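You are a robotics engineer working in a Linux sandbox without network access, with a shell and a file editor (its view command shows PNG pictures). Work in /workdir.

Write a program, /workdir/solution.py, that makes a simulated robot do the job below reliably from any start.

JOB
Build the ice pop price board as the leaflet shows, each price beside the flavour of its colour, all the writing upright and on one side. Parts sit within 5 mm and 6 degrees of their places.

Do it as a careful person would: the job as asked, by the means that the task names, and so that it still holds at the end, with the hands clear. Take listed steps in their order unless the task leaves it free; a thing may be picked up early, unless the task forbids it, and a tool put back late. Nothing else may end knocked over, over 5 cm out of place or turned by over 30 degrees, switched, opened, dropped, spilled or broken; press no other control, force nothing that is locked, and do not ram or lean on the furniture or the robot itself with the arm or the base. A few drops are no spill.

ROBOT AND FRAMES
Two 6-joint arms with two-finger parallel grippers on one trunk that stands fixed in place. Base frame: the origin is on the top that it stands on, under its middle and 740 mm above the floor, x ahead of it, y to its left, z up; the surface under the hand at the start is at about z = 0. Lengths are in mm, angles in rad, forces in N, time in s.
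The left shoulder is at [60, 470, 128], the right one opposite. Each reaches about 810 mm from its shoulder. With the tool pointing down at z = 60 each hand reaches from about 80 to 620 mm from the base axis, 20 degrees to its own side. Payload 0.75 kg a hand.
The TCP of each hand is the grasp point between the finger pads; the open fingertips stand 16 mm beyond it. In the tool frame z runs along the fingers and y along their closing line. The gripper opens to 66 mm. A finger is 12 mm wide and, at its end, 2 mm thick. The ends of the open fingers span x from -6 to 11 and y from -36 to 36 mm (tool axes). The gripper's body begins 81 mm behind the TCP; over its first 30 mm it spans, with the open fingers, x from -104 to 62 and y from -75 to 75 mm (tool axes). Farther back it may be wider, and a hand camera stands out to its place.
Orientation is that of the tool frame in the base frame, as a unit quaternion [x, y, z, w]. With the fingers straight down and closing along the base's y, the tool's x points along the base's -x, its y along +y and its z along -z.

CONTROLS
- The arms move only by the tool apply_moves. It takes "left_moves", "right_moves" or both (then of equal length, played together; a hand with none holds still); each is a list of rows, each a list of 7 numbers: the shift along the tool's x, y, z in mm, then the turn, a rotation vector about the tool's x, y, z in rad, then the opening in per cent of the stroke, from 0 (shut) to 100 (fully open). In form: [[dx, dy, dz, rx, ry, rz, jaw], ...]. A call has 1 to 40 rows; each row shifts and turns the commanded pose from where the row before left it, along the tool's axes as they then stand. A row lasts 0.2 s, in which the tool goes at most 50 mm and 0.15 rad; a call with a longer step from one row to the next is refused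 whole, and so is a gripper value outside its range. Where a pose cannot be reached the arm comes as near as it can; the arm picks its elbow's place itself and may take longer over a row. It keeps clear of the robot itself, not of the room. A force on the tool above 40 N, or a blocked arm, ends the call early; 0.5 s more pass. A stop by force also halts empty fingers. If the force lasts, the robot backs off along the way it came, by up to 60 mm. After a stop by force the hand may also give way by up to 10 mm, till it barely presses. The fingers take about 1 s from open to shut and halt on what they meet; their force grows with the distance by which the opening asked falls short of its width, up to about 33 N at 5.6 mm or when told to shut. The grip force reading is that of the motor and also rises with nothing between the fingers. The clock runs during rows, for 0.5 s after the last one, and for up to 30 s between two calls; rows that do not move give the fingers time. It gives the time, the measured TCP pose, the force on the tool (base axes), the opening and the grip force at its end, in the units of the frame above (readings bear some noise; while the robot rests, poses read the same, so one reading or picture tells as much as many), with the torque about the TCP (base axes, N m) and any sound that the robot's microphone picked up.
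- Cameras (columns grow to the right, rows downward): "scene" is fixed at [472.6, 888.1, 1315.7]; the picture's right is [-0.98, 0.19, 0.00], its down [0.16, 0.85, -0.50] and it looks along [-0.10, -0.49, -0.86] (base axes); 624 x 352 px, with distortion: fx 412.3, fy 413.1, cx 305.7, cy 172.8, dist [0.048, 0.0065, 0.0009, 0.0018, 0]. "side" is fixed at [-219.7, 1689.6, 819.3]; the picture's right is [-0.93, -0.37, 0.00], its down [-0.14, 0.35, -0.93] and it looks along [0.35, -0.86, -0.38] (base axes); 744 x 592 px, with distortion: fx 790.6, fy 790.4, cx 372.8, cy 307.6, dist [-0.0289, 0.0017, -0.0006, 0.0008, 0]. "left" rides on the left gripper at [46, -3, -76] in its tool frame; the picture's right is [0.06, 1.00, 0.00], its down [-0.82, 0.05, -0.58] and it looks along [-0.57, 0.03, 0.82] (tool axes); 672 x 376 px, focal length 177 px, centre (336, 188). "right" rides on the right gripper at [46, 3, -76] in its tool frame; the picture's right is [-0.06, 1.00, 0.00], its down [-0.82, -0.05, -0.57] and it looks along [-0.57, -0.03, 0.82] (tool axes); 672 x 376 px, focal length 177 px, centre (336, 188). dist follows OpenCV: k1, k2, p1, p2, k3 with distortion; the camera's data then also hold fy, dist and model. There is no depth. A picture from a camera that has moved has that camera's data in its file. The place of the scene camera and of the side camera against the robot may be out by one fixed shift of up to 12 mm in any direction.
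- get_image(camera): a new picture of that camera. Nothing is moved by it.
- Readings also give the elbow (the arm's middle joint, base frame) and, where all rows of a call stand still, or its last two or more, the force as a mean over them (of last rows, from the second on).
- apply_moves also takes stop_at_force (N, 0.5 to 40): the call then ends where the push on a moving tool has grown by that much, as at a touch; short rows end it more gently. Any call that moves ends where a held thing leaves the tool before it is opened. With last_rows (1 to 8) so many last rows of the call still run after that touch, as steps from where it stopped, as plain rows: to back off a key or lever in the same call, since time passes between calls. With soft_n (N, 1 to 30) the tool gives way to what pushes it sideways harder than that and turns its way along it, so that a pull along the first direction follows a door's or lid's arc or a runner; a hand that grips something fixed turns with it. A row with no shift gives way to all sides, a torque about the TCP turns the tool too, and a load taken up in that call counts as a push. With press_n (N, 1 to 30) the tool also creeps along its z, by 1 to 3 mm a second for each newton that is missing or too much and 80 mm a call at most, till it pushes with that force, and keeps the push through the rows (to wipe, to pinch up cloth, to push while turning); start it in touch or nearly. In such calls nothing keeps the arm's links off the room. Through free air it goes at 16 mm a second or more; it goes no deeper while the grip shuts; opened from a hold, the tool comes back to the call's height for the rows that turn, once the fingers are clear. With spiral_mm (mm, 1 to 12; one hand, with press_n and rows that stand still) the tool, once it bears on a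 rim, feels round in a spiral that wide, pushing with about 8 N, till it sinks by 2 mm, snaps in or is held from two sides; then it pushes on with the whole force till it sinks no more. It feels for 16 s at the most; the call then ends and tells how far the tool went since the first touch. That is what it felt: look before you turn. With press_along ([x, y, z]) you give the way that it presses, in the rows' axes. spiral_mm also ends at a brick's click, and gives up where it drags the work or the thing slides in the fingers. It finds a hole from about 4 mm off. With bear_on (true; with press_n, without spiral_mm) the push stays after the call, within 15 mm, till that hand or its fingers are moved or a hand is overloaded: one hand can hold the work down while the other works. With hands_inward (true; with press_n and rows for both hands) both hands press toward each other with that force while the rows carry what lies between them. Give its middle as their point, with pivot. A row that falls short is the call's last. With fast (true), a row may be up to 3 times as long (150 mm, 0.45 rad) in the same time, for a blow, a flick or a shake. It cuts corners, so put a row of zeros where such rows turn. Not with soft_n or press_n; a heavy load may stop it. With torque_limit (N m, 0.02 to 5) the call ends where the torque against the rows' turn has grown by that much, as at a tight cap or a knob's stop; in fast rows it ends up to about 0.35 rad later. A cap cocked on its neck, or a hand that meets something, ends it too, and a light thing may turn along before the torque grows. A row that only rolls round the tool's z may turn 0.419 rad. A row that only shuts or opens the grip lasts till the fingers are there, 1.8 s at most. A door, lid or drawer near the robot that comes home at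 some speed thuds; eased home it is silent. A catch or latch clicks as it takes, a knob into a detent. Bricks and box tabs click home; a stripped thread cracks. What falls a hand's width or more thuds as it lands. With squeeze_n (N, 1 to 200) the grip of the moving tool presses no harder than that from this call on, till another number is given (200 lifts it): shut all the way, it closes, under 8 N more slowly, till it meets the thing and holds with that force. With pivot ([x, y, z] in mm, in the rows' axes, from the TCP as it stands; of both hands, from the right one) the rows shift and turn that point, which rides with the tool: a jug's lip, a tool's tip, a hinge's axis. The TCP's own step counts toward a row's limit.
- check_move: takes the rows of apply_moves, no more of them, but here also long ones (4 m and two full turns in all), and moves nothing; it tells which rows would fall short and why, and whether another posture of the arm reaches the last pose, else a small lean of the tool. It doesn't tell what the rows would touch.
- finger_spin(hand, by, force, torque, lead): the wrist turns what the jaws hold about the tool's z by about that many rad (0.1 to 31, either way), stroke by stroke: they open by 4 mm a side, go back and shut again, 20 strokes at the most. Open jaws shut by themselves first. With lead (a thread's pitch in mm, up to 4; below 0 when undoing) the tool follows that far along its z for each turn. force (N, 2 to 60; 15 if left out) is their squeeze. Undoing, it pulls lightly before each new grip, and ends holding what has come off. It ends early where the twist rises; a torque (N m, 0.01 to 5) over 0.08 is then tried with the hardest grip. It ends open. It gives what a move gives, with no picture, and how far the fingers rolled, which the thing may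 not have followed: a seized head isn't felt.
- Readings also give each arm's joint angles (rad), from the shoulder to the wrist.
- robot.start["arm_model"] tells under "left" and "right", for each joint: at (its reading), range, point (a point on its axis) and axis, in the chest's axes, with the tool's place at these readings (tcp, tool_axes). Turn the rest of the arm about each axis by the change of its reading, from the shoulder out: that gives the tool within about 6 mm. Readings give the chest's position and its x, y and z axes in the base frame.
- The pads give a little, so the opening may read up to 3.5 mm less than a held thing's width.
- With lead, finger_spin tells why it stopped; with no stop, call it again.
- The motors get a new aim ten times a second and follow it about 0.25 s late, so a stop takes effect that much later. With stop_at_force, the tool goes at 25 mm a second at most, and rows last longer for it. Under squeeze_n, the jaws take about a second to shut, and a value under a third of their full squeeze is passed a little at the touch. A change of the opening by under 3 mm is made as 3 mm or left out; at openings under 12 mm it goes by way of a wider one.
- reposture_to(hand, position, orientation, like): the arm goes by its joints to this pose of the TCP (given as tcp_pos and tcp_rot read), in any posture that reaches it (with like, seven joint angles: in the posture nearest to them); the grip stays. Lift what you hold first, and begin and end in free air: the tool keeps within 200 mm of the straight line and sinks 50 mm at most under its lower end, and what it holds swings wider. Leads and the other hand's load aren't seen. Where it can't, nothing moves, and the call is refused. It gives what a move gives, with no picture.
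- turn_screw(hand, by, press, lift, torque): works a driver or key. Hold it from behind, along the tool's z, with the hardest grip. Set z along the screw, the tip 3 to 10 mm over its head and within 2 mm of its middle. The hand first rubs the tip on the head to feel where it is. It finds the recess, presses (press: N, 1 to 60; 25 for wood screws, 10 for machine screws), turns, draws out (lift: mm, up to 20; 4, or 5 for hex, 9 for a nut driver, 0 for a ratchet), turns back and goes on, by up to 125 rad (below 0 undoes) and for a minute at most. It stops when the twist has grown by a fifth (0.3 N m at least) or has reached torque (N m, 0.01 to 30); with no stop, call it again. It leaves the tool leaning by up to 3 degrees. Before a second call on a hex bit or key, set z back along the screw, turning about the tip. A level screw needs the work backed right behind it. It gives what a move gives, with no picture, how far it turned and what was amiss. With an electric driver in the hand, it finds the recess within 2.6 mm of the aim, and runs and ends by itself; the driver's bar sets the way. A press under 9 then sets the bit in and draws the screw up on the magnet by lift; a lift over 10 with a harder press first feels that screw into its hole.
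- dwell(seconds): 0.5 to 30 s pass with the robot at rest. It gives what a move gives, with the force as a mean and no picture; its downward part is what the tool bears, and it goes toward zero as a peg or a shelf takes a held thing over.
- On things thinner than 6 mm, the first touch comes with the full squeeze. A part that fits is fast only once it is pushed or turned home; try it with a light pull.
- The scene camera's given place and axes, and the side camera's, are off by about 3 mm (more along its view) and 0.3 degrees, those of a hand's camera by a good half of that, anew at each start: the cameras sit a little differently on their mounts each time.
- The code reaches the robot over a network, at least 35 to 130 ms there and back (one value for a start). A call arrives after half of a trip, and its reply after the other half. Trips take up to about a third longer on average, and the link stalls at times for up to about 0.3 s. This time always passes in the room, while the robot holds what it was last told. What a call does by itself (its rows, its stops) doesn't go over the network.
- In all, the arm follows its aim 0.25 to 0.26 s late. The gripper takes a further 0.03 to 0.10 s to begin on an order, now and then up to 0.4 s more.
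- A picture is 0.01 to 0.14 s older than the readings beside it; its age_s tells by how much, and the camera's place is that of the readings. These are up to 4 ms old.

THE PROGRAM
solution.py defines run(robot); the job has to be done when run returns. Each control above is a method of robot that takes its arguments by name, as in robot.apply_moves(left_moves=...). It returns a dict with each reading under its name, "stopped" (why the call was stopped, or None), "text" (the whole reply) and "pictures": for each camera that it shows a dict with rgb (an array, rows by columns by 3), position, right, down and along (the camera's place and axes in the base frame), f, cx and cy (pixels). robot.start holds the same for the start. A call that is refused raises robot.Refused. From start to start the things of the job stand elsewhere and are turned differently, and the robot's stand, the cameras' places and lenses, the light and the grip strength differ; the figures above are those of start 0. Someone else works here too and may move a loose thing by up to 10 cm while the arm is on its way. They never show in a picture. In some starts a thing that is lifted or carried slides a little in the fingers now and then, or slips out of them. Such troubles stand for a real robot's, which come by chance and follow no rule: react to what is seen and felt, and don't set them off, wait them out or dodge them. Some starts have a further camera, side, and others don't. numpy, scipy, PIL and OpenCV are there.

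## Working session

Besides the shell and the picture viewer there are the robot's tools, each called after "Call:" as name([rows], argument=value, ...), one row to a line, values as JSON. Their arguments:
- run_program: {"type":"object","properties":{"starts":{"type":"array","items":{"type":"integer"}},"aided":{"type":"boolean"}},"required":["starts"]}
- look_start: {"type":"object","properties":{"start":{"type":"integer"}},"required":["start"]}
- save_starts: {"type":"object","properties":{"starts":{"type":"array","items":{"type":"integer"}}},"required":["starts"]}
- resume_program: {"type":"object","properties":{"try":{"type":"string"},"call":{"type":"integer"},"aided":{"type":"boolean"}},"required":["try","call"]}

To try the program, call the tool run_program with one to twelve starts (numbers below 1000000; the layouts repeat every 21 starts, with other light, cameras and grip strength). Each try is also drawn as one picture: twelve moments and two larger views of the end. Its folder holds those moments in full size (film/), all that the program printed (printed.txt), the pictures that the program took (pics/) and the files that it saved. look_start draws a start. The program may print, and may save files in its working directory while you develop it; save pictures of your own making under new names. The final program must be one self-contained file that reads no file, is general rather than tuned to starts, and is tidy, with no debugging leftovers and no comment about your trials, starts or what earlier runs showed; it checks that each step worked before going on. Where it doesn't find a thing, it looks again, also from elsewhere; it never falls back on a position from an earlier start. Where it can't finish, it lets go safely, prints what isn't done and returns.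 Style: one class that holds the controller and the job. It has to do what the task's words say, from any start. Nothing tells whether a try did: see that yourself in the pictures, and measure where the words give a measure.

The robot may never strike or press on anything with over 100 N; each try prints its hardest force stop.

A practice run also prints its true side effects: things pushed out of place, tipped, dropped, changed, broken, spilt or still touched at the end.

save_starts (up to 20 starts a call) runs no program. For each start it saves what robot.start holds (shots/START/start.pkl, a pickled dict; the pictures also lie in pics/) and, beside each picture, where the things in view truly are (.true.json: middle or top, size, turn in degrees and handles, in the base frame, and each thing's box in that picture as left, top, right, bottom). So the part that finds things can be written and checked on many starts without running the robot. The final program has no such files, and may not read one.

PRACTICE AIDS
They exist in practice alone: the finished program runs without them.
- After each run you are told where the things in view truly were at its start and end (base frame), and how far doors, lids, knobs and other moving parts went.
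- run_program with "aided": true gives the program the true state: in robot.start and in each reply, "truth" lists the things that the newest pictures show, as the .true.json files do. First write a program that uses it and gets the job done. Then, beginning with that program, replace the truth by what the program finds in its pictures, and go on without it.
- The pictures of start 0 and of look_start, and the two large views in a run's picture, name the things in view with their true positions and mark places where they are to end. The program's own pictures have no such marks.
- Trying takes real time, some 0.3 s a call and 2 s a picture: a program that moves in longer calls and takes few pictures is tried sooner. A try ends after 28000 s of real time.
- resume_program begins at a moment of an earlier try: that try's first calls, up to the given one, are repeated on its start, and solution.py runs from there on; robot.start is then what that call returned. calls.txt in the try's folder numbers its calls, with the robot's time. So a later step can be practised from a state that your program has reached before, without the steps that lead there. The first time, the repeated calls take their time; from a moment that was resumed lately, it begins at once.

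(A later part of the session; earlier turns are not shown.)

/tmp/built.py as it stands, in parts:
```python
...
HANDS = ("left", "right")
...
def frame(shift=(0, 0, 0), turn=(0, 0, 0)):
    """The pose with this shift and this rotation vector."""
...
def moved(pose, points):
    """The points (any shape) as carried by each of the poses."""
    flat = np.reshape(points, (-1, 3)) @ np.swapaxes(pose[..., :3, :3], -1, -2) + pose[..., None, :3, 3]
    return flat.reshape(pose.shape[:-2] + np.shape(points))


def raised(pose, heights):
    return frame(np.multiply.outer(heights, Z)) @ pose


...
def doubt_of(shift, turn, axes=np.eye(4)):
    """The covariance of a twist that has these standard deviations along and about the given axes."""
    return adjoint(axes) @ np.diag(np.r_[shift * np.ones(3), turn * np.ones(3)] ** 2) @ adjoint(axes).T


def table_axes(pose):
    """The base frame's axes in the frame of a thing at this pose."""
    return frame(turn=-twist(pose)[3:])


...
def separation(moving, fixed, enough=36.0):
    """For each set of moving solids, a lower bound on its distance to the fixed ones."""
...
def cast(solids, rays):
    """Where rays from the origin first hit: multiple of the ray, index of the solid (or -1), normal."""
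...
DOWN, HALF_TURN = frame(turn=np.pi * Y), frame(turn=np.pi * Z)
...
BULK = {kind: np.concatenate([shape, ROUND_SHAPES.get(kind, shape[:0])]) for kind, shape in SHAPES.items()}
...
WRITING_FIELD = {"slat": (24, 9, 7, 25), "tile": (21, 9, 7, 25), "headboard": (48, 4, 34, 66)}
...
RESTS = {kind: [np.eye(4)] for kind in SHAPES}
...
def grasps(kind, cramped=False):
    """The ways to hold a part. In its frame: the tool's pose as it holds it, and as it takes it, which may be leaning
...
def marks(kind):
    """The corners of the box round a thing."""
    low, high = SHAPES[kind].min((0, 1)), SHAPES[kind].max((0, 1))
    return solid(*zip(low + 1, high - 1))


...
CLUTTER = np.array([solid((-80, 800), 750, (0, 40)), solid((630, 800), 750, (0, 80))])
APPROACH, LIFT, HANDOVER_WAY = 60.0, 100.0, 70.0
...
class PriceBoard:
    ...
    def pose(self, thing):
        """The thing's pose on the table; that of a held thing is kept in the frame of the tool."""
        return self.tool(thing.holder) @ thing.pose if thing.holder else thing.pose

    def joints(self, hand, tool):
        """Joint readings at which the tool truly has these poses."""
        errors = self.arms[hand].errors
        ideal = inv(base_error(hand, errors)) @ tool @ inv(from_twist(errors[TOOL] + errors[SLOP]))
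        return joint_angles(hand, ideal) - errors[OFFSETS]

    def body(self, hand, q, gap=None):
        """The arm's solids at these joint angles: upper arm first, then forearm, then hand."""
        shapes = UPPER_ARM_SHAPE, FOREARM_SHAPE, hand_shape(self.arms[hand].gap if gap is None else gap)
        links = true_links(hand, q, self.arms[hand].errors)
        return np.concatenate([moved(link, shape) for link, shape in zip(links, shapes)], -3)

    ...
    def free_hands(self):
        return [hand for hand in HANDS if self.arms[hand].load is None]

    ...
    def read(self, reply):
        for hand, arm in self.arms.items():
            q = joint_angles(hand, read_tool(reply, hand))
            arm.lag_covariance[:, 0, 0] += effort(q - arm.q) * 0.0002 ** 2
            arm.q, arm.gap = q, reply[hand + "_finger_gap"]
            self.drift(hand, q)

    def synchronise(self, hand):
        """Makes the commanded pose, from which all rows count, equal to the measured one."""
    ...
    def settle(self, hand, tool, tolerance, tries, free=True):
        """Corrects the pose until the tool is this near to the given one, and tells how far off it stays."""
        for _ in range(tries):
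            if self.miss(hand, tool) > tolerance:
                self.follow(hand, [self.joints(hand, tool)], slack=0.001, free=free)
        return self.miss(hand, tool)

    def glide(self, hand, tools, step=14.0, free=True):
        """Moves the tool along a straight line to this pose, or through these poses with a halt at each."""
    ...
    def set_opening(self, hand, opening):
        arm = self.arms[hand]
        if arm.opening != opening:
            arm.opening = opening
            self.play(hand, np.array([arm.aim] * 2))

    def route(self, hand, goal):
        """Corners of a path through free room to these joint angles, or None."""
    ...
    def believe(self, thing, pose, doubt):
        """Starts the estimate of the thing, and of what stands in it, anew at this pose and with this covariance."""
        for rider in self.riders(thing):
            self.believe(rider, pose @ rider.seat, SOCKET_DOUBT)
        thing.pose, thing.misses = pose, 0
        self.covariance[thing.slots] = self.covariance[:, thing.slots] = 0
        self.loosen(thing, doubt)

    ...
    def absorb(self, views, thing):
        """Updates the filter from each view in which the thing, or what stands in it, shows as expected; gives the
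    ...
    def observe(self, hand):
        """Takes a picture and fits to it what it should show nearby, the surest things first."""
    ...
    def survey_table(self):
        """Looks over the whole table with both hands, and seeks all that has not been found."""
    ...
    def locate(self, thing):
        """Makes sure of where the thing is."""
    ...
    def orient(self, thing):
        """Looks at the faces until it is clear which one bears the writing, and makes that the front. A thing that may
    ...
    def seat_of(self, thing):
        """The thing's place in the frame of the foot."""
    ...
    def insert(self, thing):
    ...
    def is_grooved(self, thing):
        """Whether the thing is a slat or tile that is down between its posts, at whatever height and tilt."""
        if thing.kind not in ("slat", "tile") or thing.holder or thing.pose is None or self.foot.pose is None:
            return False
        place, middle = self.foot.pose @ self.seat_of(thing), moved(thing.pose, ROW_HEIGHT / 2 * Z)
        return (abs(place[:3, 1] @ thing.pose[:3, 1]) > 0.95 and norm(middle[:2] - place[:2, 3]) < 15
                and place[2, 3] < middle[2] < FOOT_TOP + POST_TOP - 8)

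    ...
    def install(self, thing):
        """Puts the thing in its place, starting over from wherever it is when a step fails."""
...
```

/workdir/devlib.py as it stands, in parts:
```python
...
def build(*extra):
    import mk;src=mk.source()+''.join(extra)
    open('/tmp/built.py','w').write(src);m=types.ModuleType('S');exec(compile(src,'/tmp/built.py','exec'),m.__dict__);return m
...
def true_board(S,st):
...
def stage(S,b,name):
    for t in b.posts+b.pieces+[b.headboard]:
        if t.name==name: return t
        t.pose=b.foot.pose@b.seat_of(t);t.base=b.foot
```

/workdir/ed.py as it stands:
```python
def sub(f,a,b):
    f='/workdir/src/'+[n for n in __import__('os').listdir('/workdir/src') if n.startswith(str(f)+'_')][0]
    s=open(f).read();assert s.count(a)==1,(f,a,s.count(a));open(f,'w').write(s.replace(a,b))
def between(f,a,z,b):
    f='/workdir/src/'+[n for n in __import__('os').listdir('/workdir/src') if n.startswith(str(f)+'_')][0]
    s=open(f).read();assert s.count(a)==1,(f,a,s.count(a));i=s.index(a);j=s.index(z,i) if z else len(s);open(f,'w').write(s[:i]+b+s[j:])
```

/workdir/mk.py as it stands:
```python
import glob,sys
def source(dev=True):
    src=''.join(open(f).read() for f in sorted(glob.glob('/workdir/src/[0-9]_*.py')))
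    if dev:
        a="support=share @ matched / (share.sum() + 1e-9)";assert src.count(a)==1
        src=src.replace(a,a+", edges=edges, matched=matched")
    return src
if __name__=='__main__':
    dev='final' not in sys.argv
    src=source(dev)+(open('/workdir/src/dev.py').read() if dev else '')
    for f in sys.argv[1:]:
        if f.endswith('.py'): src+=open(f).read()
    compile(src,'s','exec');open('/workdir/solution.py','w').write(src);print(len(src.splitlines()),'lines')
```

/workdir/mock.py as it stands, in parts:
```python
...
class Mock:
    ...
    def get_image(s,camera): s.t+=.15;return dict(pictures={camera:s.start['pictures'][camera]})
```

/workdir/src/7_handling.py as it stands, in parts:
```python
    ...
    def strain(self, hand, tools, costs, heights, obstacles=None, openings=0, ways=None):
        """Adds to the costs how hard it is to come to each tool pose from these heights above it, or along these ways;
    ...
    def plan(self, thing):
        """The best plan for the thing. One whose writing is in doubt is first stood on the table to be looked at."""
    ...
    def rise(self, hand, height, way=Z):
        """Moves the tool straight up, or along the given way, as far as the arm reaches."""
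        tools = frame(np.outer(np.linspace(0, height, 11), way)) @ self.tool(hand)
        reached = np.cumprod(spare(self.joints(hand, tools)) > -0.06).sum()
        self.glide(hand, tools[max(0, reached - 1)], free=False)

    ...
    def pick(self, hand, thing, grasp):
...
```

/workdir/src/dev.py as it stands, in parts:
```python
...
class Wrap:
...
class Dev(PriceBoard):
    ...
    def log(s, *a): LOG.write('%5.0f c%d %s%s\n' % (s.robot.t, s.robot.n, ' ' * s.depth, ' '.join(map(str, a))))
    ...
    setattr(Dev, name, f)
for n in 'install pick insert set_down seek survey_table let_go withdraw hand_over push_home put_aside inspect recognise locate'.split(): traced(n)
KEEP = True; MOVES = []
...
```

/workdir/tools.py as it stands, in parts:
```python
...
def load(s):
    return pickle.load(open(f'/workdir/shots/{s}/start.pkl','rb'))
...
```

```bash
cd /workdir && export OMP_NUM_THREADS=1 OPENBLAS_NUM_THREADS=1 && cat > /tmp/e.py <<'EOF'
import sys;sys.path.insert(0,'/workdir')
from ed import *
between(7,"    def fetch(self, thing):",None,'''    def ways_out(self, thing):
        """Shifts by which the thing can slide to where it is easier to grasp, and how much easier it is there."""
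        obstacles = self.obstacles([thing])
        heading, length = self.random.uniform((-np.pi, 25), (np.pi, 240), (1200, 2)).T
        shifts = np.vstack([np.zeros(3), moved(frame(turn=np.outer(heading, Z)), X) * length[:, None]])
        room = np.array([separation(moved(frame(share * shifts) @ thing.pose, BULK[thing.kind]), obstacles[1:])
                         for share in np.linspace(0, 1, 16)])
        clear = np.nonzero(room.min(0) > min(room[0, 0], 2) - 2)[0][:120]
        options = grasps(thing.kind)
        options = options[(options.lean == 0) & ((thing.pose @ options.tool)[:, 2, 2] < -0.7)]
        free = [np.isfinite(self.strain(hand, frame(shifts[clear]) @ thing.pose @ grasp.tool, 0, (0, APPROACH), obstacles, grasp.opening))
                for grasp in options[self.random.permutation(len(options))[:24]] for hand in HANDS]
        ease = sum(free) / 48 + room[-1, clear] / 200
        better = ease > ease[0] + 0.04
        return shifts[clear][better], ease[better] - ease[0]

    def drag_clear(self, thing):
        """Presses the shut fingers on a thing that lies in a cramped place and draws it into the open. Tells whether
        there was a way to do so."""
        (shifts, gains), count, box = self.ways_out(thing), 3000, marks(thing.kind)
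        if not len(shifts):
            return False
        spots = moved(thing.pose, box.mean(0) + self.random.uniform(-1, 1, (count, 3)) * np.maximum(np.ptp(box, axis=0) / 2 - 15, 0))
        zenith = spots.mean(0) + 5000 * Z
        depth, _, normals = cast(moved(thing.pose, BULK[thing.kind]) - zenith, spots - zenith)
        tips, leans = zenith + depth[:, None] * (spots - zenith), self.random.normal(size=(count, 3)) * (0.45, 0.45, 0)
        tools = frame(tips, leans) @ DOWN @ frame(-16 * Z, self.random.uniform(-np.pi, np.pi, (count, 1)) * Z)
        chosen, lean = self.random.integers(len(shifts), size=count), norm(leans, axis=1)
        prices = norm(shifts[chosen], axis=1) / 60 + 4 * lean ** 2 - 20 * np.sqrt(gains[chosen])
        costs = dict.fromkeys(self.free_hands(), np.where((normals[:, 2] > 0.8) & (tips[:, 2] < 70) & (lean < 0.9), prices, np.inf))
        for hand, share in product(costs, np.linspace(0, 1, 9)):
            costs[hand] = self.strain(hand, frame(share * shifts[chosen]) @ tools, costs[hand], [-4] if share % 1 else (-4, 25, APPROACH),
                                      self.obstacles([thing]))
        hand = min(costs, key=lambda hand: costs[hand].min())
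        if np.isinf(costs[hand].min()):
            return False
        tool, shift = tools[costs[hand].argmin()], frame(shifts[chosen[costs[hand].argmin()]])
        ends, self.attempt = np.array([tool, shift @ tool]), (hand, tool)
        self.set_opening(hand, 0)
        self.travel(hand, raised(tool, APPROACH), keep_off=np.concatenate(self.body(hand, self.joints(hand, ends))))
        self.observe(hand)
        self.glide(hand, raised(tool, 20))
        self.settle(hand, raised(tool, 20), 2, 3)
        self.glide(hand, raised(ends, -10), step=8, free=False)
        self.believe(thing, shift @ thing.pose, doubt_of((4, 4, 0.05), (0.001, 0.001, 0.08), table_axes(thing.pose)))
        self.rise(hand, APPROACH)
        self.locate(thing)
        return True

    def fetch(self, thing):
        """Gets the thing into a hand, held so that it can be put in its place."""
        for _ in range(7):
            if thing.kind in WRITING_FIELD and not thing.holder:
                self.orient(thing)
            cost, hand, grasp, detour = self.plan(thing)
            if cost > 40 and self.failures and not (thing.holder or thing.base or self.is_grooved(thing)) and self.drag_clear(thing):
                continue
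            if np.isinf(cost):
                if not thing.holder:
                    break
                detour = partial(self.put_aside, thing)
            if not thing.holder:
                self.pick(hand, thing, grasp)
            if not detour:
                return
            detour()
        raise RuntimeError(f"no grasp takes the {thing.name} to its place")

''')
EOF
tail -c 120 src/7_handling.py | od -c | tail -3; python /tmp/e.py && python mk.py && cat > mc4.py <<'EOF'
from devlib import *
import sys,time
S=build();o=[x for i in(1,2) for x in pickle.load(open(f'/workdir/mc3_{i}.pkl','rb')) if np.isinf(x[5])]
P=S.frame([420,-133,0],np.radians(-65)*S.Z)@S.RESTS['tile'][1];P[:2,3]+=(420,-133)-S.moved(P,S.marks('tile')).mean(0)[:2]
o=[(3,'brown tile',P,0,0,0)]+o
for st,name,P,sep,n,_ in o[int(sys.argv[1])::2]:
    b=true_board(S,st);t=stage(S,b,name);t.pose=P;t.base=None;t.last_pose=P;b.failures=[None];log=[]
    b.set_opening=b.observe=b.glide=b.settle=b.rise=b.locate=lambda *a,**k:None
    def travel(h,T,keep_off=None):
        b.arms[h].gap=0;log.append(h[0]+('' if b.route(h,b.joints(h,T)) else ' NOROUTE')+' lean%.0f'%np.degrees(np.arccos(-T[2,2])));b.arms[h].gap=66
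    b.travel=travel
    for k in range(3):
        t0=time.time();p0=t.pose[:3,3].copy()
        if not b.drag_clear(t): log.append('NONE %d'%len(b.ways_out(t)[0]));break
        t1=time.time();c=b.plan(t)[0];log.append('%s %.0fs -> %.0f'%(np.round(t.pose[:2,3]-p0[:2]),t1-t0,c))
        if c<40: break
    print(st,name,np.round(S.moved(P,S.marks(t.kind)).mean(0)),*log,flush=True)
EOF
python mc4.py 0 > /tmp/a & python mc4.py 1 >/tmp/b; wait; cat /tmp/a /tmp/b
```

```text
0000140   n   g   .   n   a   m   e   }       t   o       i   t   s    
0000160   p   l   a   c   e   "   )  \n
0000170
2127 lines
3 brown tile [ 420. -133.    9.] r lean11 [  -3. -148.] 2s -> 28
2 post 1 [410. 154.  13.] l lean5 [ 5. 28.] 3s -> 9
1 post 3 [218. -71.  13.] l lean16 [-34. 115.] 3s -> 22
4 post 2 [433.  90.  13.] r lean24 [ -36. -118.] 3s -> 24
0 post 2 [407.  45.  13.] l lean6 [13. 84.] 2s -> 6
14 post 1 [415. -83.  13.] l lean18 [-11.  61.] 3s -> 10
3 green tile [452.  55.   9.] NONE 0
4 post 2 [426.  55.  13.] r lean25 [ -31. -173.] 3s -> 20
17 post 1 [357.   1.  13.] l lean10 [ 16. 166.] 3s -> 5
16 brown slat [459.   1.   9.] l lean19 [-17.  49.] 2s -> 16
4 post 2 [433.  32.  13.] r lean27 [ -32. -185.] 3s -> 19
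5 post 3 [ 258. -168.   13.] r lean6 [ -20. -118.] 3s -> 5
17 post 2 [ 508. -132.   13.] r lean12 [25. 18.] 2s -> inf r lean20 [103. -55.] 2s -> 35
12 green tile [ 460. -203.    9.] r lean1 [ 99. -50.] 2s -> 27
0 post 2 [582. -48.  13.] r lean35 [67. -8.] 2s -> 7
15 brown tile [ 445. -147.    9.] r lean13 [ 38. -68.] 3s -> 28
5 post 1 [418. 102.  13.] l lean2 [ 24. -23.] 3s -> 9
16 post 1 [407. -87.  13.] r lean22 [  19. -203.] 3s -> 4
16 post 2 [ 380. -185.   13.] r lean27 [  27. -110.] 2s -> 5
2 post 2 [420. -56.  13.] r lean27 [  4. -34.] 2s -> 6
3 post 1 [432.  55.  13.] l lean19 [ 39. 232.] 2s -> 6
5 post 1 [533.  -9.  13.] r lean25 [ 5. 28.] 2s -> 36
19 white tile [151. -95.   9.] r lean25 [13. 84.] 6s -> 28
15 brown tile [ 426. -160.    9.] r lean4 [ 66. -57.] 3s -> 28
6 post 2 [618. -94.  13.] r lean47 [  43. -147.] 1s -> inf r lean27 [-25. -59.] 1s -> 8
0 post 2 [430.  93.  13.] l lean11 [-15.  24.] 3s -> 7
4 post 1 [403. 129.  13.] l lean22 [ 57. 102.] 3s -> 7
3 post 2 [419. -70.  13.] r lean19 [  4. -34.] 2s -> inf NONE 0
12 post 2 [ 436. -143.   13.] NONE 0
6 brown tile [ 238. -185.    9.] r lean3 [-26. -13.] 3s -> 27
6 post 1 [450. -37.  13.] r lean19 [ -6. -62.] 3s -> 23
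17 post 2 [ 358. -122.   13.] r lean6 [ -6. 132.] 3s -> inf l lean12 [ 24. 140.] 3s -> 6
3 yellow slat [254.  81.   9.] l lean14 [-21.  33.] 4s -> 15
7 brown tile [163. 147.  16.] l lean8 [-10.  28.] 3s -> 2
11 post 2 [ 375. -129.   13.] r lean16 [-35. 140.] 3s -> 20
11 post 3 [370. -79.  13.] r lean18 [-41.  95.] 3s -> 20
7 post 2 [623. -37.  13.] NONE 1
5 post 2 [ 525. -153.   13.] NONE 35
12 brown slat [432. -80.   9.] NONE 2
4 post 2 [394.  33.  13.] r lean9 [ -23. -157.] 3s -> 6
1 post 3 [398. -30.  13.] l lean14 [ 15. 136.] 3s -> 19
```

```bash
cd /workdir && sed -n 1,266p src/5_seeing.py; cat src/x_drop.py
```

```text
    # ------------------------------------------------------------ the filter

    def add_thing(self, name, kind, colour):
        size = len(self.covariance)
        self.covariance = block_diag(self.covariance, np.eye(6))
        thing = SimpleNamespace(name=name, kind=kind, colour=colour, slots=size + np.arange(6), pose=None, last_pose=None,
                                guess=None, holder=None, base=None, seat=None, misses=0, faces={}, writing=None, oriented=False)
        self.things.append(thing)
        return thing

    def riders(self, thing):
        return [other for other in self.things if other.base is thing]

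    def believe(self, thing, pose, doubt):
        """Starts the estimate of the thing, and of what stands in it, anew at this pose and with this covariance."""
        for rider in self.riders(thing):
            self.believe(rider, pose @ rider.seat, SOCKET_DOUBT)
        thing.pose, thing.misses = pose, 0
        self.covariance[thing.slots] = self.covariance[:, thing.slots] = 0
        self.loosen(thing, doubt)

    def loosen(self, thing, doubt):
        """Allows for a move of the thing, along with what stands in it."""
        group = [thing] + self.riders(thing)
        slots = np.concatenate([member.slots for member in group])
        carry = np.vstack([adjoint(inv(member.pose) @ thing.pose) for member in group])
        self.covariance[np.ix_(slots, slots)] += carry @ doubt @ carry.T

    def dismiss(self, thing):
        for member in [thing] + self.riders(thing):
            member.pose = member.holder = None

    def forget(self, thing):
        """Gives up the thing's place, but keeps in mind where that was."""
        for member in [thing] + self.riders(thing):
            if member.pose is not None:
                member.last_pose = self.pose(member)
        self.dismiss(thing)

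    def snapshot(self):
        return SimpleNamespace(covariance=self.covariance.copy(), poses=[thing.pose for thing in self.things],
                               errors=[(arm.errors.copy(), arm.slop_at) for arm in self.arms.values()])

    def revert(self, snapshot):
        self.covariance = snapshot.covariance.copy()
        for thing, pose in zip(self.things, snapshot.poses):
            thing.pose = pose
        for arm, (errors, slop_at) in zip(self.arms.values(), snapshot.errors):
            arm.errors, arm.slop_at = errors.copy(), slop_at

    def drift(self, hand, q):
        """The farther the arm comes, the less is known of the part of its error that changes."""
        arm = self.arms[hand]
        kept, slop = np.exp(-effort(q - arm.slop_at) / 250), arm.slots[SLOP]
        arm.errors[SLOP] *= kept
        self.covariance[slop] *= kept
        self.covariance[:, slop] *= kept
        self.covariance[slop, slop] += (1 - kept ** 2) * ARM_SIGMA[SLOP] ** 2
        arm.slop_at = q

    def camera(self, view, errors=None):
        errors = self.arms[view.hand].errors if errors is None else errors
        tool = true_links(view.hand, view.q[view.hand], errors)[2]
        return tool @ self.arms[view.hand].mount @ from_twist(errors[..., MOUNT])

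    def expected(self, view, thing):
        """The thing's pose in the camera's frame, and how its twist depends on the filter's state."""
        def relative(errors):
            carrier = true_links(thing.holder, view.q[thing.holder], errors[thing.holder])[2] if thing.holder else np.eye(4)
            return inv(self.camera(view, errors[view.hand])) @ carrier @ thing.pose

        now = {hand: arm.errors for hand, arm in self.arms.items()}
        pose, slopes = relative(now), np.zeros((6, len(self.covariance)))
        slopes[:, thing.slots] = np.eye(6)
        for hand in {view.hand, thing.holder} - {None}:
            nudged = relative({**now, hand: now[hand] + 1e-5 * np.eye(len(ARM_SIGMA))})
            slopes[:, self.arms[hand].slots] = twist(inv(pose) @ nudged).T / 1e-5
        return pose, slopes

    def scenery(self, view, without=None):
        """All known solids but one thing's, in the camera's frame."""
        solids = [ROBOT_STAND] + [self.body(hand, view.q[hand], view.gap[hand] + 2) for hand in HANDS]
        solids += [moved(self.pose(thing), BULK[thing.kind]) for thing in self.things
                   if thing.pose is not None and thing is not without]
        return moved(inv(self.camera(view)), np.concatenate(solids))

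    def match(self, view, thing, doubt=0):
        """Fits the thing to the view, within what is known of it and some further doubt."""
        self.drift(view.hand, view.q[view.hand])
        view.camera = self.camera(view)
        relative, slopes = self.expected(view, thing)
        prior = slopes @ self.covariance @ slopes.T + MODEL_DOUBT + doubt
        fit = fit_edges(view, relative, thing, prior, self.scenery(view, thing), self.random)
        if fit is None or fit.size < 6:
            return None
        fit.slopes, fit.prior = slopes, prior
        fit.good = fit.support > 0.6 and fit.change @ np.linalg.solve(prior, fit.change) < 30
        return fit

    def accept(self, fit):
        gain = self.covariance @ fit.slopes.T @ inv(fit.prior)
        self.covariance -= gain @ (fit.prior - inv(inv(fit.prior) + fit.information)) @ gain.T
        self.covariance = (self.covariance + self.covariance.T) / 2
        self.correct(gain @ fit.change)

    def correct(self, change):
        for arm in self.arms.values():
            arm.errors += change[arm.slots]
        for thing in self.things:
            if thing.pose is not None:
                thing.pose = thing.pose @ from_twist(change[thing.slots])

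    def absorb(self, views, thing):
        """Updates the filter from each view in which the thing, or what stands in it, shows as expected; gives the
        share of those."""
        good = seen = 0
        for view in views:
            for member in self.riders(thing) + [thing]:
                fit = self.match(view, member)
                if fit:
                    seen += 1
                    if fit.good:
                        good += 1
                        self.accept(fit)
        return good / max(seen, 1)

    # ------------------------------------------------------------ detecting things

    def picture(self, hand):
        picture, arm = self.robot.get_image(camera=hand)["pictures"][hand], self.arms[hand]
        arm.q = joint_angles(hand, read_camera(picture) @ inv(arm.mount))
        table = table_colour(picture["rgb"], arm.tint)
        arm.tint = table / table[1] if arm.tint is None else arm.tint
        return SimpleNamespace(
            hand=hand, q={name: self.arms[name].q for name in HANDS}, gap={name: self.arms[name].gap for name in HANDS},
            image=((picture["rgb"] / 255) ** 2.2).astype(np.float32), colours=colour_bits(picture["rgb"], table),
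            focal=picture["f"], centre=np.array([picture["cx"], picture["cy"]]) - 0.5)

    def agreement(self, views, thing, count=None):
        """The share of the thing's outline that is found in the views, or in the first so many that show it."""
        fits = list(islice(filter(None, (self.match(view, thing) for view in views)), count))
        return sum(fit.support * fit.size for fit in fits) / (sum(fit.size for fit in fits) + 10)

    def seats(self, thing):
        """Poses in the foot and the block into which the thing may have fallen, each with whether it is askew."""
        if not has_fallen(thing):
            return []
        place = self.foot.pose @ self.seat_of(thing)
        seats = [(place, False)]
        if thing.kind == "post" and self.block.pose is not None:
            seats += [(self.block.pose @ frame((x, 0, BLOCK_TOP)), False) for x in BLOCK_SOCKETS]
        for tilt in np.radians((-60, -45, -30, -15, 15, 30, 45, 60)) if thing.kind == "tile" else ():
            askew = frame(turn=tilt * Y) @ frame(-ROW_HEIGHT / 2 * Z)
            seats.append((place @ raised(askew, -moved(askew, SHAPES["tile"])[..., 2].min()), True))
        return [seat for seat in seats if norm((seat[0] - thing.last_pose)[:2, 3]) < 30]

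    def candidates(self, views, thing, area=TABLE_AREA):
        """Poses at which the colours in these views suit a thing whose place isn't known, best first, each with
        whether it is off the table."""
        fallen = has_fallen(thing)
        bare = [other for other in (self.foot, self.block) if other.pose is not None and fallen and thing.colour != "brown"]
        bare_solids = np.concatenate([ROOM[:0]] + [moved(other.pose, BULK[other.kind]) for other in bare])
        for view in views:
            self.drift(view.hand, view.q[view.hand])
            view.camera = self.camera(view)
            view.votes = votes(view, thing.colour, *(moved(inv(view.camera), solids) for solids in (self.solids(bare), bare_solids)))
        ways = product(RESTS[thing.kind], (False, True)) if fallen else [(RESTS[thing.kind][0], False)]
        found = [(merit - 0.1 * loose, pose, loose) for rest, loose in ways
                 for merit, pose in likely_poses(views, thing, rest, area, self.obstacles(), self.random, loose)]
        return [entry[1:] for entry in sorted(found, key=lambda entry: -entry[0])]

    def suppose(self, views, thing, pose, loose):
        """Takes the thing to be about at this pose, and gives the views with the nearest first."""
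        tilt = 0.1 if loose else 0.001
        height = 4 if loose else 0.45 if has_fallen(thing) else 0.05
        self.believe(thing, pose, doubt_of((7, 7, height), (tilt, tilt, 0.08), table_axes(pose)))
        return sorted(views, key=lambda view: norm(self.camera(view)[:3, 3] - pose[:3, 3]))

    def guesses(self, views, thing, area=TABLE_AREA):
        """Where the thing may be, the likeliest first: how well its edges bear it out, the pose, and whether that is off
        the table."""
        found, saved, taken = [], self.snapshot(), self.obstacles()[1:]
        for pose, loose in self.seats(thing) + self.candidates(views, thing, area):
            if thing.kind not in GRIPS and thing.last_pose is not None and pose[:3, 0] @ thing.last_pose[:3, 0] < 0:
                pose = pose @ HALF_TURN
            nearest = self.suppose(views, thing, pose, loose)
            if has_fallen(thing):
                self.absorb(nearest[:5], thing)
            score = self.agreement(nearest, thing, 8 if has_fallen(thing) else 5) - 0.06 * loose
            floating = loose and separation(moved(thing.pose, BULK[thing.kind])[None], taken)[0] > 8
            if not floating and depth_outside(taken, moved(thing.pose, marks(thing.kind).mean(0, keepdims=True)))[0] > 0:
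                found.append((score, thing.pose, loose))
            self.revert(saved)
            if found and found[-1][0] > 0.85:
                break
        return sorted(found, key=lambda guess: -guess[0])

    def detect(self, views, thing, area=TABLE_AREA):
        """Whether the views bear out the likeliest pose of the thing, which is then believed."""
        for score, pose, loose in self.guesses(views, thing, area)[:1]:
            if score > 0.58 and self.absorb(self.suppose(views, thing, pose, loose), thing) > 0.4:
                return True
        self.dismiss(thing)
        return False

    def calibrate(self, views):
        """Finds the foot, and from its edges in all the views the arms' errors."""
        start = best = self.snapshot()
        best_score = 0.5
        for first in views[::2] + views[1::2]:
            self.revert(start)
            for pose, _ in self.candidates([first], self.foot)[:1]:
                self.foot.pose, order = pose, [first] + [views[index] for index in self.random.permutation(len(views))]
                by_hand = [[view for view in order if view.hand == hand] for hand in (first.hand, OTHER[first.hand])]
                for _ in range(3):
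                    self.covariance = start.covariance.copy()
                    pull = np.concatenate([-arm.errors / ARM_SIGMA ** 2 * (np.arange(30) < SLOP.start) for arm in self.arms.values()])
                    self.believe(self.foot, self.foot.pose, doubt_of((20, 20, 0.05), (0.001, 0.001, 0.08)))
                    self.absorb(by_hand[0] + by_hand[1], self.foot)
                    self.correct(self.covariance[:, :len(pull)] @ pull)
                score = min(self.agreement(some, self.foot) for some in by_hand) - sum(
                    norm(arm.errors / ARM_SIGMA) ** 2 for arm in self.arms.values()) / 1000
                if score > best_score:
                    best, best_score = self.snapshot(), score
            if best_score > 0.86:
                break
        self.revert(best)
        if best is not start:
            self.turn_foot(views)
        return best is not start

    def turn_foot(self, views):
        """Turns the foot's frame so that its middle socket lies where the views show a hole."""
        spots = moved(self.foot.pose, np.array([(SOCKETS[1], 0, FOOT_TOP), (-SOCKETS[1], 0, FOOT_TOP)]))
        darker = 0
        for view in views:
            points = moved(inv(self.camera(view)), spots)
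            if in_picture(view, points).all() and (cast(self.scenery(view), points)[0] > 0.98).all():
                darker += np.diff(np.log(sample(view.image, to_pixels(view, points)[None])[0].sum(1) + 0.01))[0]
        if darker < 0:
            self.believe(self.foot, self.foot.pose @ HALF_TURN, STANDING_DOUBT)
            self.absorb(views, self.foot)

    def turn_post(self, views, post):
        """Turns a fallen post's frame about its axis and, if it lies, end for end, as the views bear out best."""
        start, trials = self.snapshot(), []
        poses = post.pose @ np.array([np.eye(4), QUARTER_TURN, END_FOR_END, END_FOR_END @ QUARTER_TURN])
        for pose in poses[poses[:, 2, 2] > -0.7]:
            self.believe(post, pose, doubt_of((1.5, 1.5, 10), (0.02, 0.02, 0.1)))
            self.absorb(views, post)
            trials.append((sum(fit.tally for fit in filter(None, (self.match(view, post) for view in views))), self.snapshot()))
            self.revert(start)
        self.revert(max(trials, key=lambda trial: trial[0])[1])

    def take_stock(self, views):
        """Seeks all that has not been found yet in these views."""
        if self.foot.pose is None and not self.calibrate(views):
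            return
        if self.block.pose is None:
            self.detect(views, self.block)
        if self.leaflet.pose is None:
            self.detect(views, self.leaflet, area=((400, -700), (720, 700)))
        for thing in [self.headboard] + self.slats + self.tiles:
            if thing.pose is None and thing.last_pose is None:
                self.detect(views, thing)


class Drop(Dev):
    stage = None; left = {}
    def rise(s, hand, height, way=Z):
        s.stage = 'lift' if height == LIFT else None
        try: super().rise(hand, height, way)
        finally: s.stage = None
    def travel(s, hand, tool, keep_off=ROOM[:0]):
        s.stage = 'travel'
        try: super().travel(hand, tool, keep_off)
        finally: s.stage = None
    def play(s, hand, aims):
        a = s.arms[hand]; todo = a.load and s.left.get(a.load.name)
        if todo and todo[0] == s.stage and len(aims) > 5:
            todo.pop(0); k = len(aims) if s.stage == 'lift' else int(s.random.uniform(.15, .6) * min(len(aims), 40)) + 2
            poses = link_poses(hand, np.vstack([a.aim, aims[:k]]))[2]
            rows = [r + [0. if i < k - 2 else 100.] for i, r in enumerate(twist(inv(poses[:-1]) @ poses[1:]).tolist())]
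            s.read(s.robot.apply_moves(**{hand + '_moves': rows})); a.aim = aims[k - 1]; a.opening = STROKE
            s.log('FORCED DROP', a.load.name, f1(s.pose(a.load)[:3, 3], 0)); s.check_loads('left the tool ' + hand)
        super().play(hand, aims)
    def build(s):
        s.left = {'post 1': ['lift'], 'post 2': ['travel'], 'post 3': ['lift'], 'green slat': ['travel'], 'green tile': ['travel'], 'brown slat': ['travel'], 'brown tile': ['travel'], 'headboard': ['travel']}
        s.pieces = s.pieces[:4]; s.prepare()
        for t in s.posts + s.pieces + [s.headboard]:
            try: s.install(t)
            except RuntimeError as e:
                print(e); s.withdraw()
                if t.kind == 'post' or t.holder: break
        s.park_all()
Dev = Drop
```

```bash
cd /workdir && export OMP_NUM_THREADS=1 OPENBLAS_NUM_THREADS=1 && sed -i "s/put_aside inspect/put_aside drag_clear inspect/" src/dev.py && python - <<'EOF'
from devlib import *
S=build();b=true_board(S,3)
poses={t.name:np.round(t.pose,5).tolist() for t in b.things}
open('/tmp/x_87.py','w').write('''
POSES = %r
def run(robot):
    w = Wrap(robot); w.start = dict(robot.start); w.start['pictures'] = {h: robot.get_image(camera=h)['pictures'][h] for h in HANDS}
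    b = Dev(w); by = {t.name: t for t in b.things}
    try:
        for h in HANDS: b.synchronise(h)
        for t in b.posts + b.pieces[:3]: t.base, t.seat = b.foot, b.seat_of(t)
        for t in b.things:
            if t.base is None and t.name != 'brown tile': b.believe(t, np.array(POSES[t.name]), doubt_of((1, 1, .05), (.001, .001, .01)))
        t = by['brown tile']; t.last_pose = frame((400, -130, 150))
        b.clutter = CLUTTER; take = b.take_stock; b.take_stock = lambda v: None
        b.survey_table(); b.take_stock = take
        for x in [b.foot, b.foot, b.block] + b.pieces[4:]: b.log('absorb', x.name, b.absorb(b.survey, x))
        b.install(t)
    except Exception: print(traceback.format_exc()[-900:])
'''%poses)
EOF
python mk.py /tmp/x_87.py
```

```text
2143 lines
```

Call:
resume_program(try="028_start87", call=402)

```text
start 87: the program ran to its end; ended at 895 s after 117 calls; force stops 0; side effects: none; picture: runs/029_start87/film.png
truly, at the start (base frame, mm): price board foot middle [337.0, -34.0, 20.0], turned 82.0 degrees; grooved post middle [489.0, -36.0, 110.0], turned -91.0 degrees; grooved post middle [488.0, -106.0, 110.0], turned -91.0 degrees; grooved post middle [486.0, -176.0, 110.0], turned -91.0 degrees; coconut slat middle [327.0, 267.0, 16.0], turned -69.0 degrees; white price tile middle [101.0, -248.0, 16.0], turned 5.0 degrees; strawberry slat middle [483.0, 141.0, 16.0], turned -95.0 degrees; pink price tile middle [190.0, -52.0, 16.0], turned 61.0 degrees; mango slat middle [161.0, 62.0, 16.0], turned 39.0 degrees; yellow price tile middle [67.0, -82.0, 16.0], turned -30.0 degrees; chocolate slat middle [410.0, 277.0, 16.0], turned -95.0 degrees; brown price tile middle [236.0, -338.0, 16.0],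 turned -116.0 degrees; lime slat middle [145.0, 261.0, 16.0], turned -135.0 degrees; green price tile middle [423.0, -276.0, 16.0], turned 63.0 degrees; headboard middle [632.0, -315.0, 39.0], turned 156.0 degrees; post block middle [488.0, -106.0, 19.0], turned -91.0 degrees
truly, at the end (base frame, mm): price board foot middle [337.0, -34.0, 20.0], turned 82.0 degrees; grooved post middle [355.0, 96.0, 113.0], turned -98.0 degrees; grooved post middle [343.0, 10.0, 113.0], turned -98.0 degrees; grooved post middle [319.0, -164.0, 113.0], turned -98.0 degrees; coconut slat middle [327.0, 267.0, 16.0], turned -69.0 degrees; white price tile middle [101.0, -248.0, 16.0], turned 5.0 degrees; strawberry slat middle [483.0, 141.0, 16.0], turned -95.0 degrees; pink price tile middle [190.0, -52.0, 16.0], turned 61.0 degrees; mango slat middle [161.0, 62.0, 16.0], turned 39.0 degrees; yellow price tile middle [67.0, -82.0, 16.0], turned -30.0 degrees; chocolate slat middle [330.0, -77.0, 88.0], turned 82.0 degrees; brown price tile middle [349.0, 54.0, 88.0], turned -97.0 degrees; lime slat middle [331.0, -77.0, 56.0], turned 82.0 degrees; green price tile middle [349.0, 53.0, 56.0], turned 81.0 degrees; headboard middle [632.0, -315.0, 39.0], turned 156.0 degrees; post block middle [488.0, -106.0, 19.0], turned -91.0 degrees
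no grasp takes the brown tile to its place
```

```bash
cd /workdir && cut -c1-170 runs/029_start87/log.txt | sed -E 's/ +/ /g' | head -110
```

```text
 692 c2 SURVEY_TABLE
 698 c4 mv l 7 z 294 miss 1.0 -1.1 -6.1 | 1.2 F -2 3 -2
 700 c6 mv l 4 z 292 miss -1.5 0.0 1.6 | 0.3 F 2 -2 3
 702 c8 mv l 6 z 306 miss 1.1 0.1 -3.8 | 0.4 F -3 2 -2
 704 c10 mv l 5 z 330 miss 0.0 2.4 -0.2 | 0.4 F 1 -3 2
 709 c14 mv l 5 z 300 miss 0.3 -1.1 -0.2 | 0.2 F -2 2 -3
 711 c16 mv l 6 z 311 miss -0.8 2.0 1.5 | 0.3 F 2 -2 2
 716 c20 mv l 5 z 289 miss 0.0 -0.8 -1.0 | 0.5 F 1 -0 2
 719 c22 mv l 11 z 310 miss -2.2 -0.1 0.5 | 0.5 F -2 2 -2
 731 c27 mv r 7 z 294 miss 3.3 -0.2 -6.1 | 0.7 F -3 -3 -3
 733 c29 mv r 4 z 290 miss 2.1 1.7 0.2 | 0.4 F 2 2 2
 735 c31 mv r 6 z 306 miss -0.8 -1.0 -4.3 | 0.5 F -2 -3 -3
 737 c33 mv r 5 z 330 miss -0.5 1.7 0.4 | 0.4 F 0 2 2
 742 c37 mv r 5 z 301 miss -1.1 -2.6 0.8 | 0.7 F -2 -3 -2
 744 c39 mv r 5 z 310 miss 2.8 1.6 0.5 | 0.4 F 2 2 3
 749 c43 mv r 5 z 289 miss 0.2 -2.2 -0.9 | 0.5 F 1 -1 0
 752 c45 mv r 10 z 312 miss 1.6 -1.3 1.9 | 0.4 F -2 -1 -2
 762 c49 absorb foot 1.0
 762 c49 absorb foot 1.0
 762 c49 absorb post block 1.0
 762 c49 absorb yellow slat 1.0
 762 c49 absorb yellow tile 1.0
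 762 c49 absorb pink slat 1.0
 762 c49 absorb pink tile 1.0
 762 c49 absorb white slat 1.0
 762 c49 absorb white tile 1.0
 762 c49 INSTALL brown tile
 762 c49 LOCATE brown tile
 762 c49 SEEK brown tile
 769 c51 pic 23 right ok 5 bad
 776 c53 pic 24 right ok 6 bad
 780 c55 pic 25 right ok 8 bad
 785 c57 pic 26 right ok 4 bad
 785 c57 RECOGNISE brown tile 
 785 c57 guess brown tile 0.85(421 -135 8) 0.84(421 -135 8) 0.82(420 -134 9)
 799 c61 guess brown tile 0.89(420 -133 8)
 803 c62 mv r 6 z 93 miss 2.3 1.5 2.3 | 0.6 F -4 -3 0
 803 c63 pic 29 right ok 8 bad
 803 c63 FOUND brown tile 420.4 -133.7 8.2 x 0.42 -0.91 0.00 z 0.91 0.42 0.00
 803 c63 SEAT brown tile -183.6 -82.9 -64.1 | -31.6 108.9 -108.8
 803 c63 turn brown tile -1 -1 1
 803 c63 faces brown tile {1: (1.2, 0.009)} True None
 803 c63 plan inf None None cpu 1
 803 c63 WITHDRAW
 803 c63 SEAT brown tile -183.6 -82.9 -64.1 | 87.4 25.4 25.5
 803 c63 faces brown tile {1: (1.2, 0.009)} True None
 803 c63 plan inf None None cpu 2
 803 c63 DRAG_CLEAR brown tile
 818 c67 pic 30 right ok 6 bad
 820 c68 mv r 3 z 52 miss -0.9 0.5 -0.4 | 0.2 F 1 1 2
 825 c69 mv r 25 z 33 miss 15.4 1.4 10.6 | 2.3 F 3 6 10
 827 c70 mv r 5 z 91 miss 0.3 -1.4 -2.6 | 0.4 F -0 -0 -2
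 827 c70 LOCATE brown tile
 829 c71 mv r 7 z 86 miss 2.6 -0.2 -0.2 | 0.6 F 5 1 -0
 829 c72 pic 31 right ok 4 bad
 829 c72 faces brown tile {1: (1.2, 0.009)} True None
 829 c72 plan 25.7 right f cpu 3
 829 c72 PICK right brown tile -26.0 16.0 16.0 | -24.2 114.0 -114.0 lean 0 open 48
 837 c74 mv r 10 z 86 miss -1.8 -0.7 2.1 | 0.6 F -3 -0 0
 837 c75 pic 32 right ok 7 bad
 839 c76 mv r 2 z 60 miss -0.3 -0.9 1.4 | 0.2 F 1 0 1
 840 c77 mv r 3 z 24 miss -0.6 2.1 -0.3 | 0.3 F 0 -0 1
 844 c79 mv r 8 z 119 miss 0.4 -0.5 -4.8 | 0.4 F -1 -0 -3
 844 c79 HAND_OVER brown tile 11.0 0.0 29.0 | -0.0 -170.0 -0.0 lean 0 open 34 
 856 c83 pic 33 left ok 3 bad HELD 0.90/37 d 1.0 1.4 -1.1 | 0.0 0.1 -0.3
 856 c84 pic 34 right ok 3 bad HELD 0.79/66 d 0.4 -0.9 -0.7 | -0.1 0.1 -0.0
 856 c84 grip -0.4 -0.2 1.0 | 0.0 -0.5 0.1 gap 30.8 to goal 36.2 223.3 0.0 | 71.2 34.9 35.2 h 31.5
 858 c85 mv l 3 z 114 miss 1.0 0.3 -1.4 | 0.2 F 2 -1 -1
 858 c86 pic 35 left ok 3 bad HELD 0.96/46 d 0.1 0.3 -0.3 | 0.0 0.0 -0.2
 858 c87 pic 36 right ok 3 bad HELD 0.88/61 d 0.1 -0.5 -0.0 | 0.0 0.0 0.1
 858 c87 grip -0.4 -0.2 1.0 | 0.0 -0.6 0.2 gap 30.8 to goal 36.2 223.4 0.0 | 71.1 35.0 35.2 h 31.4
 859 c88 mv l 1 z 115 miss -0.4 -0.4 0.6 | 0.3 F 3 -1 -1
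 861 c89 mv l 3 z 109 miss -0.3 1.3 0.1 | 0.2 F 1 0 3
 865 c92 mv r 6 z 183 miss 0.2 0.6 -6.4 | 1.2 F -1 1 -2
 865 c93 pic 37 right ok 3 bad HELD 0.89/48 d 0.6 -0.5 -0.3 | -0.0 -0.3 0.4
 865 c94 pic 38 left ok 3 bad HELD 0.74/59 d -0.4 0.5 0.1 | 0.0 -0.0 -0.0
 865 c94 grip -0.9 -0.0 0.8 | -0.1 0.5 0.3 gap 16.8 to goal 35.9 223.7 0.0 | 71.2 34.9 35.1 h 32.0
 865 c94 plan 4.3 left None cpu 0
 865 c94 INSERT brown tile
 877 c98 pic 39 right ok 9 bad bs:0.59/31/3 HELD 0.80/43 d -1.4 -1.4 0.8 | 0.2 -0.2 0.0
 877 c99 pic 40 left ok 8 bad HELD 0.64/59 d 0.6 0.1 -0.6 | 0.0 0.5 0.0
 877 c99 grip -1.1 -0.0 1.0 | 0.1 0.5 0.3 gap 16.8 to goal 1.4 1.1 0.0 | 0.9 9.5 0.1 h 172.4
 879 c100 mv l 2 z 249 miss -0.9 0.1 -5.9 | 0.6 F 4 -5 2
 879 c101 pic 41 right ok 10 bad HELD 0.90/43 d 0.0 -0.2 -0.1 | 0.0 -0.4 0.0
 879 c102 pic 42 left ok 7 bad bt:0.58/59/3 HELD 0.58/59 d 0.1 0.1 -0.4 | -0.0 0.2 -0.2
 879 c102 grip -1.3 -0.0 1.2 | 0.1 0.8 0.4 gap 16.8 to goal -1.8 0.6 0.0 | 0.5 9.0 -0.1 h 151.6
 880 c103 mv l 1 z 249 miss -1.5 -0.3 -2.2 | 0.3 F 4 -5 2
 881 c104 mv l 1 z 249 miss -0.8 -1.0 -2.3 | 0.3 F 3 -4 1
 882 c105 mv l 1 z 250 miss -0.4 -0.2 -1.1 | 0.4 F 4 -4 2
 883 c106 mv l 1 z 250 miss -0.1 0.3 -1.0 | 0.2 F 4 -5 2
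 884 c107 mv l 1 z 252 miss 0.7 -0.9 0.7 | 0.4 F -2 3 -3
 888 c108 mv l 17 z 217 miss -0.5 0.1 3.7 | 0.5 F 2 -2 3
 888 c109 pic 43 right ok 9 bad bs:0.58/31/1 HELD 0.92/31 d 1.4 0.1 -0.1 | -0.0 0.1 0.0
 888 c110 pic 44 left ok 7 bad bt:0.51/59/5 HELD 0.51/59 d -0.8 0.1 0.1 | -0.0 -0.3 -0.0
 888 c110 grip 1.0 -0.0 1.3 | 0.1 0.6 0.4 gap 16.8 to goal 1.9 0.2 0.0 | -0.2 0.5 -0.1 h 117.5
 888 c110 DIP brown tile 3.9
 890 c111 mv l 2 z 200 miss -0.6 0.1 4.5 | 0.6 F 0 -1 1
 890 c111 LET_GO brown tile 
 893 c113 mv l 5 z 267 miss 0.1 1.7 6.2 | 0.7 F -4 6 -4
 895 c114 mv r 5 z 128 miss -0.7 -0.3 1.7 | 0.8 F 1 1 2
 895 c115 pic 45 right ok 7 bad
 895 c115 SEAT brown tile 0.9 -0.3 -0.4 | -0.0 -0.0 -2.3
```

```bash
cd /workdir && python - <<'EOF'
import glob,re
n=0;bad=[]
for d in sorted(glob.glob('runs/01[5-9]_*')+glob.glob('runs/02[0-5]_*')):
    try: L=open(d+'/log.txt').read().split('\n')
    except: continue
    last={}
    for l in L:
        m=re.search(r'faces (\w+ \w+) (\{.*\}) (\w+)',l)
        if m: last[m.group(1)]=(eval(m.group(2)),m.group(3))
        m=re.search(r'PICK \w+ (\w+ (slat|tile))',l)
        if m and m.group(1) in last and last[m.group(1)]:
            f,o=last.pop(m.group(1));n+=1
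            if -1 not in f or f[-1][0]<0.55: bad.append((d[5:],m.group(1),f,o))
print(n,len(bad));[print(b) for b in bad]
EOF
grep -n "def likeness" -A16 src/3_pictures.py; grep -n "def ink" -A12 src/3_pictures.py;  grep -n "def face_picture" -A22 src/3_pictures.py
```

```text
435 33
('015_start30', 'white slat', {-1: (0.52, 0.253), 1: (0.51, 0.014)}, 'True')
('015_start33', 'green tile', {1: (1.01, 0.005), -1: (0.51, 0.173)}, 'True')
('015_start33', 'green tile', {1: (1.01, 0.005), -1: (0.51, 0.173)}, 'True')
('015_start33', 'yellow tile', {-1: (0.5, 0.146), 1: (0.83, 0.008)}, 'True')
('015_start33', 'white tile', {-1: (0.48, 0.171), 1: (0.9, 0.009)}, 'True')
('015_start34', 'white tile', {-1: (0.47, 0.177)}, 'True')
('015_start35', 'pink tile', {}, 'False')
('015_start36', 'green slat', {-1: (0.53, 0.172)}, 'True')
('015_start36', 'green slat', {-1: (0.53, 0.172)}, 'True')
('015_start40', 'brown slat', {1: (0.59, 0.007), -1: (0.47, 0.137)}, 'True')
('015_start43', 'yellow tile', {1: (0.74, 0.009), -1: (0.32, 0.156)}, 'True')
('017_start36', 'pink slat', {1: (1.45, 0.011)}, 'True')
('017_start40', 'pink slat', {-1: (0.45, 0.026), 1: (0.65, 0.013)}, 'True')
('017_start40', 'pink slat', {-1: (0.45, 0.026), 1: (0.65, 0.013)}, 'True')
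('020_start45', 'yellow slat', {1: (1.01, 0.003)}, 'False')
('020_start46', 'yellow tile', {1: (0.94, 0.004)}, 'True')
('020_start46', 'pink slat', {1: (0.66, 0.013), -1: (0.5, 0.097)}, 'True')
('020_start48', 'pink slat', {1: (0.74, 0.007), -1: (0.52, 0.123)}, 'True')
('020_start48', 'pink slat', {1: (0.74, 0.007), -1: (0.52, 0.123)}, 'True')
('020_start49', 'green tile', {1: (0.81, 0.01), -1: (0.31, 0.106)}, 'True')
('020_start49', 'pink tile', {-1: (0.45, 0.086), 1: (1.05, 0.007)}, 'True')
('020_start49', 'pink tile', {-1: (0.45, 0.086), 1: (1.05, 0.007)}, 'True')
('020_start49', 'pink tile', {-1: (0.45, 0.086), 1: (1.05, 0.007)}, 'True')
('020_start50', 'green tile', {-1: (0.48, 0.237)}, 'True')
('020_start54', 'green tile', {1: (0.72, 0.014), -1: (0.49, 0.116)}, 'True')
('021_start51', 'pink slat', {-1: (0.45, 0.085), 1: (1.04, 0.007)}, 'True')
('021_start59', 'yellow tile', {-1: (0.48, 0.108), 1: (0.5, 0.008)}, 'True')
('025_start58', 'yellow slat', {-1: (0.51, 0.26), 1: (0.83, 0.008)}, 'True')
('025_start58', 'pink slat', {1: (0.83, 0.006), -1: (0.51, 0.09)}, 'True')
('025_start64', 'yellow tile', {1: (0.98, 0.004), -1: (0.33, 0.109)}, 'True')
('025_start67', 'yellow tile', {1: (1.0, 0.007)}, 'True')
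('025_start67', 'yellow tile', {1: (0.84, 0.007)}, 'True')
('025_start67', 'pink slat', {1: (1.08, 0.019), -1: (0.47, 0.094)}, 'True')
288:def likeness(face, model):
289-    """How well the writing in a face agrees with that in another, from -1 to 1."""
290-    first, second = (np.nan_to_num(smoothed(grey, 0.8, 0.8) - smoothed(grey, 4, 4)) for grey in (norm(face, axis=2), norm(model, axis=2)))
291-    return max((np.roll(first, shift, (0, 1)) * second).sum() for shift in product((-1, 0, 1), range(-2, 3))) / (
292-        norm(first) * norm(second) + 1e-9)
293-
294-
295-def ink(face):
296-    """How strongly upright strokes show in the face: below 0.03 in a blank one."""
297-    strokes = smoothed(face, 0.8, 2.5)
298-    return np.nanmean(norm(strokes[:, 2:] - strokes[:, :-2], axis=2)) / (np.nanmean(norm(face, axis=2)) + 0.1)
299-
300-
295:def ink(face):
296-    """How strongly upright strokes show in the face: below 0.03 in a blank one."""
297-    strokes = smoothed(face, 0.8, 2.5)
298-    return np.nanmean(norm(strokes[:, 2:] - strokes[:, :-2], axis=2)) / (np.nanmean(norm(face, axis=2)) + 0.1)
299-
300-
264:def face_picture(view, relative, kind, side, others):
265-    """The middle of the face at this side (-1 or 1 along y), unwarped and with NaN where it is hidden, and its
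266-    sharpness: the pixels that it spans per mm, less for what is hidden."""
267-    length, depth, low, high = WRITING_FIELD[kind]
268-    x, z = np.meshgrid(np.linspace(-length, length, 40), np.linspace(high, low, 16))
269-    points = moved(relative, np.stack([-side * x, side * depth + 0 * x, z], -1))
270-    some = points[::5]
271-    hidden = cast(np.concatenate([others, moved(relative, BULK[kind])]), some.reshape(-1, 3))[0] < 0.99
272-    hidden = grey_dilation((hidden.reshape(some.shape[:2]) | ~in_picture(view, some)).any(0), 7)
273-    if hidden.mean() > 0.65:
274-        return None, 0
275-    pixels = to_pixels(view, points)
276-    slopes = np.stack([(pixels[8, -1] - pixels[8, 0]) / (2 * length), (pixels[0, 20] - pixels[-1, 20]) / (high - low)])
277-    face = np.where(hidden[:, None], np.nan, sample(view.image, pixels) ** 0.45)
278-    return face, np.linalg.svd(slopes)[1][-1] * np.sqrt(1 - hidden.mean())
279-
280-
281-def smoothed(picture, across, down):
282-    """The picture blurred, with NaN where it was."""
283-    seen = np.isfinite(picture).astype(float)
284-    total, weight = (cv2.GaussianBlur(layer, None, across, sigmaY=down) for layer in (np.nan_to_num(picture), seen))
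285-    return total / (weight + 1e-9) + 0 * picture
286-
```

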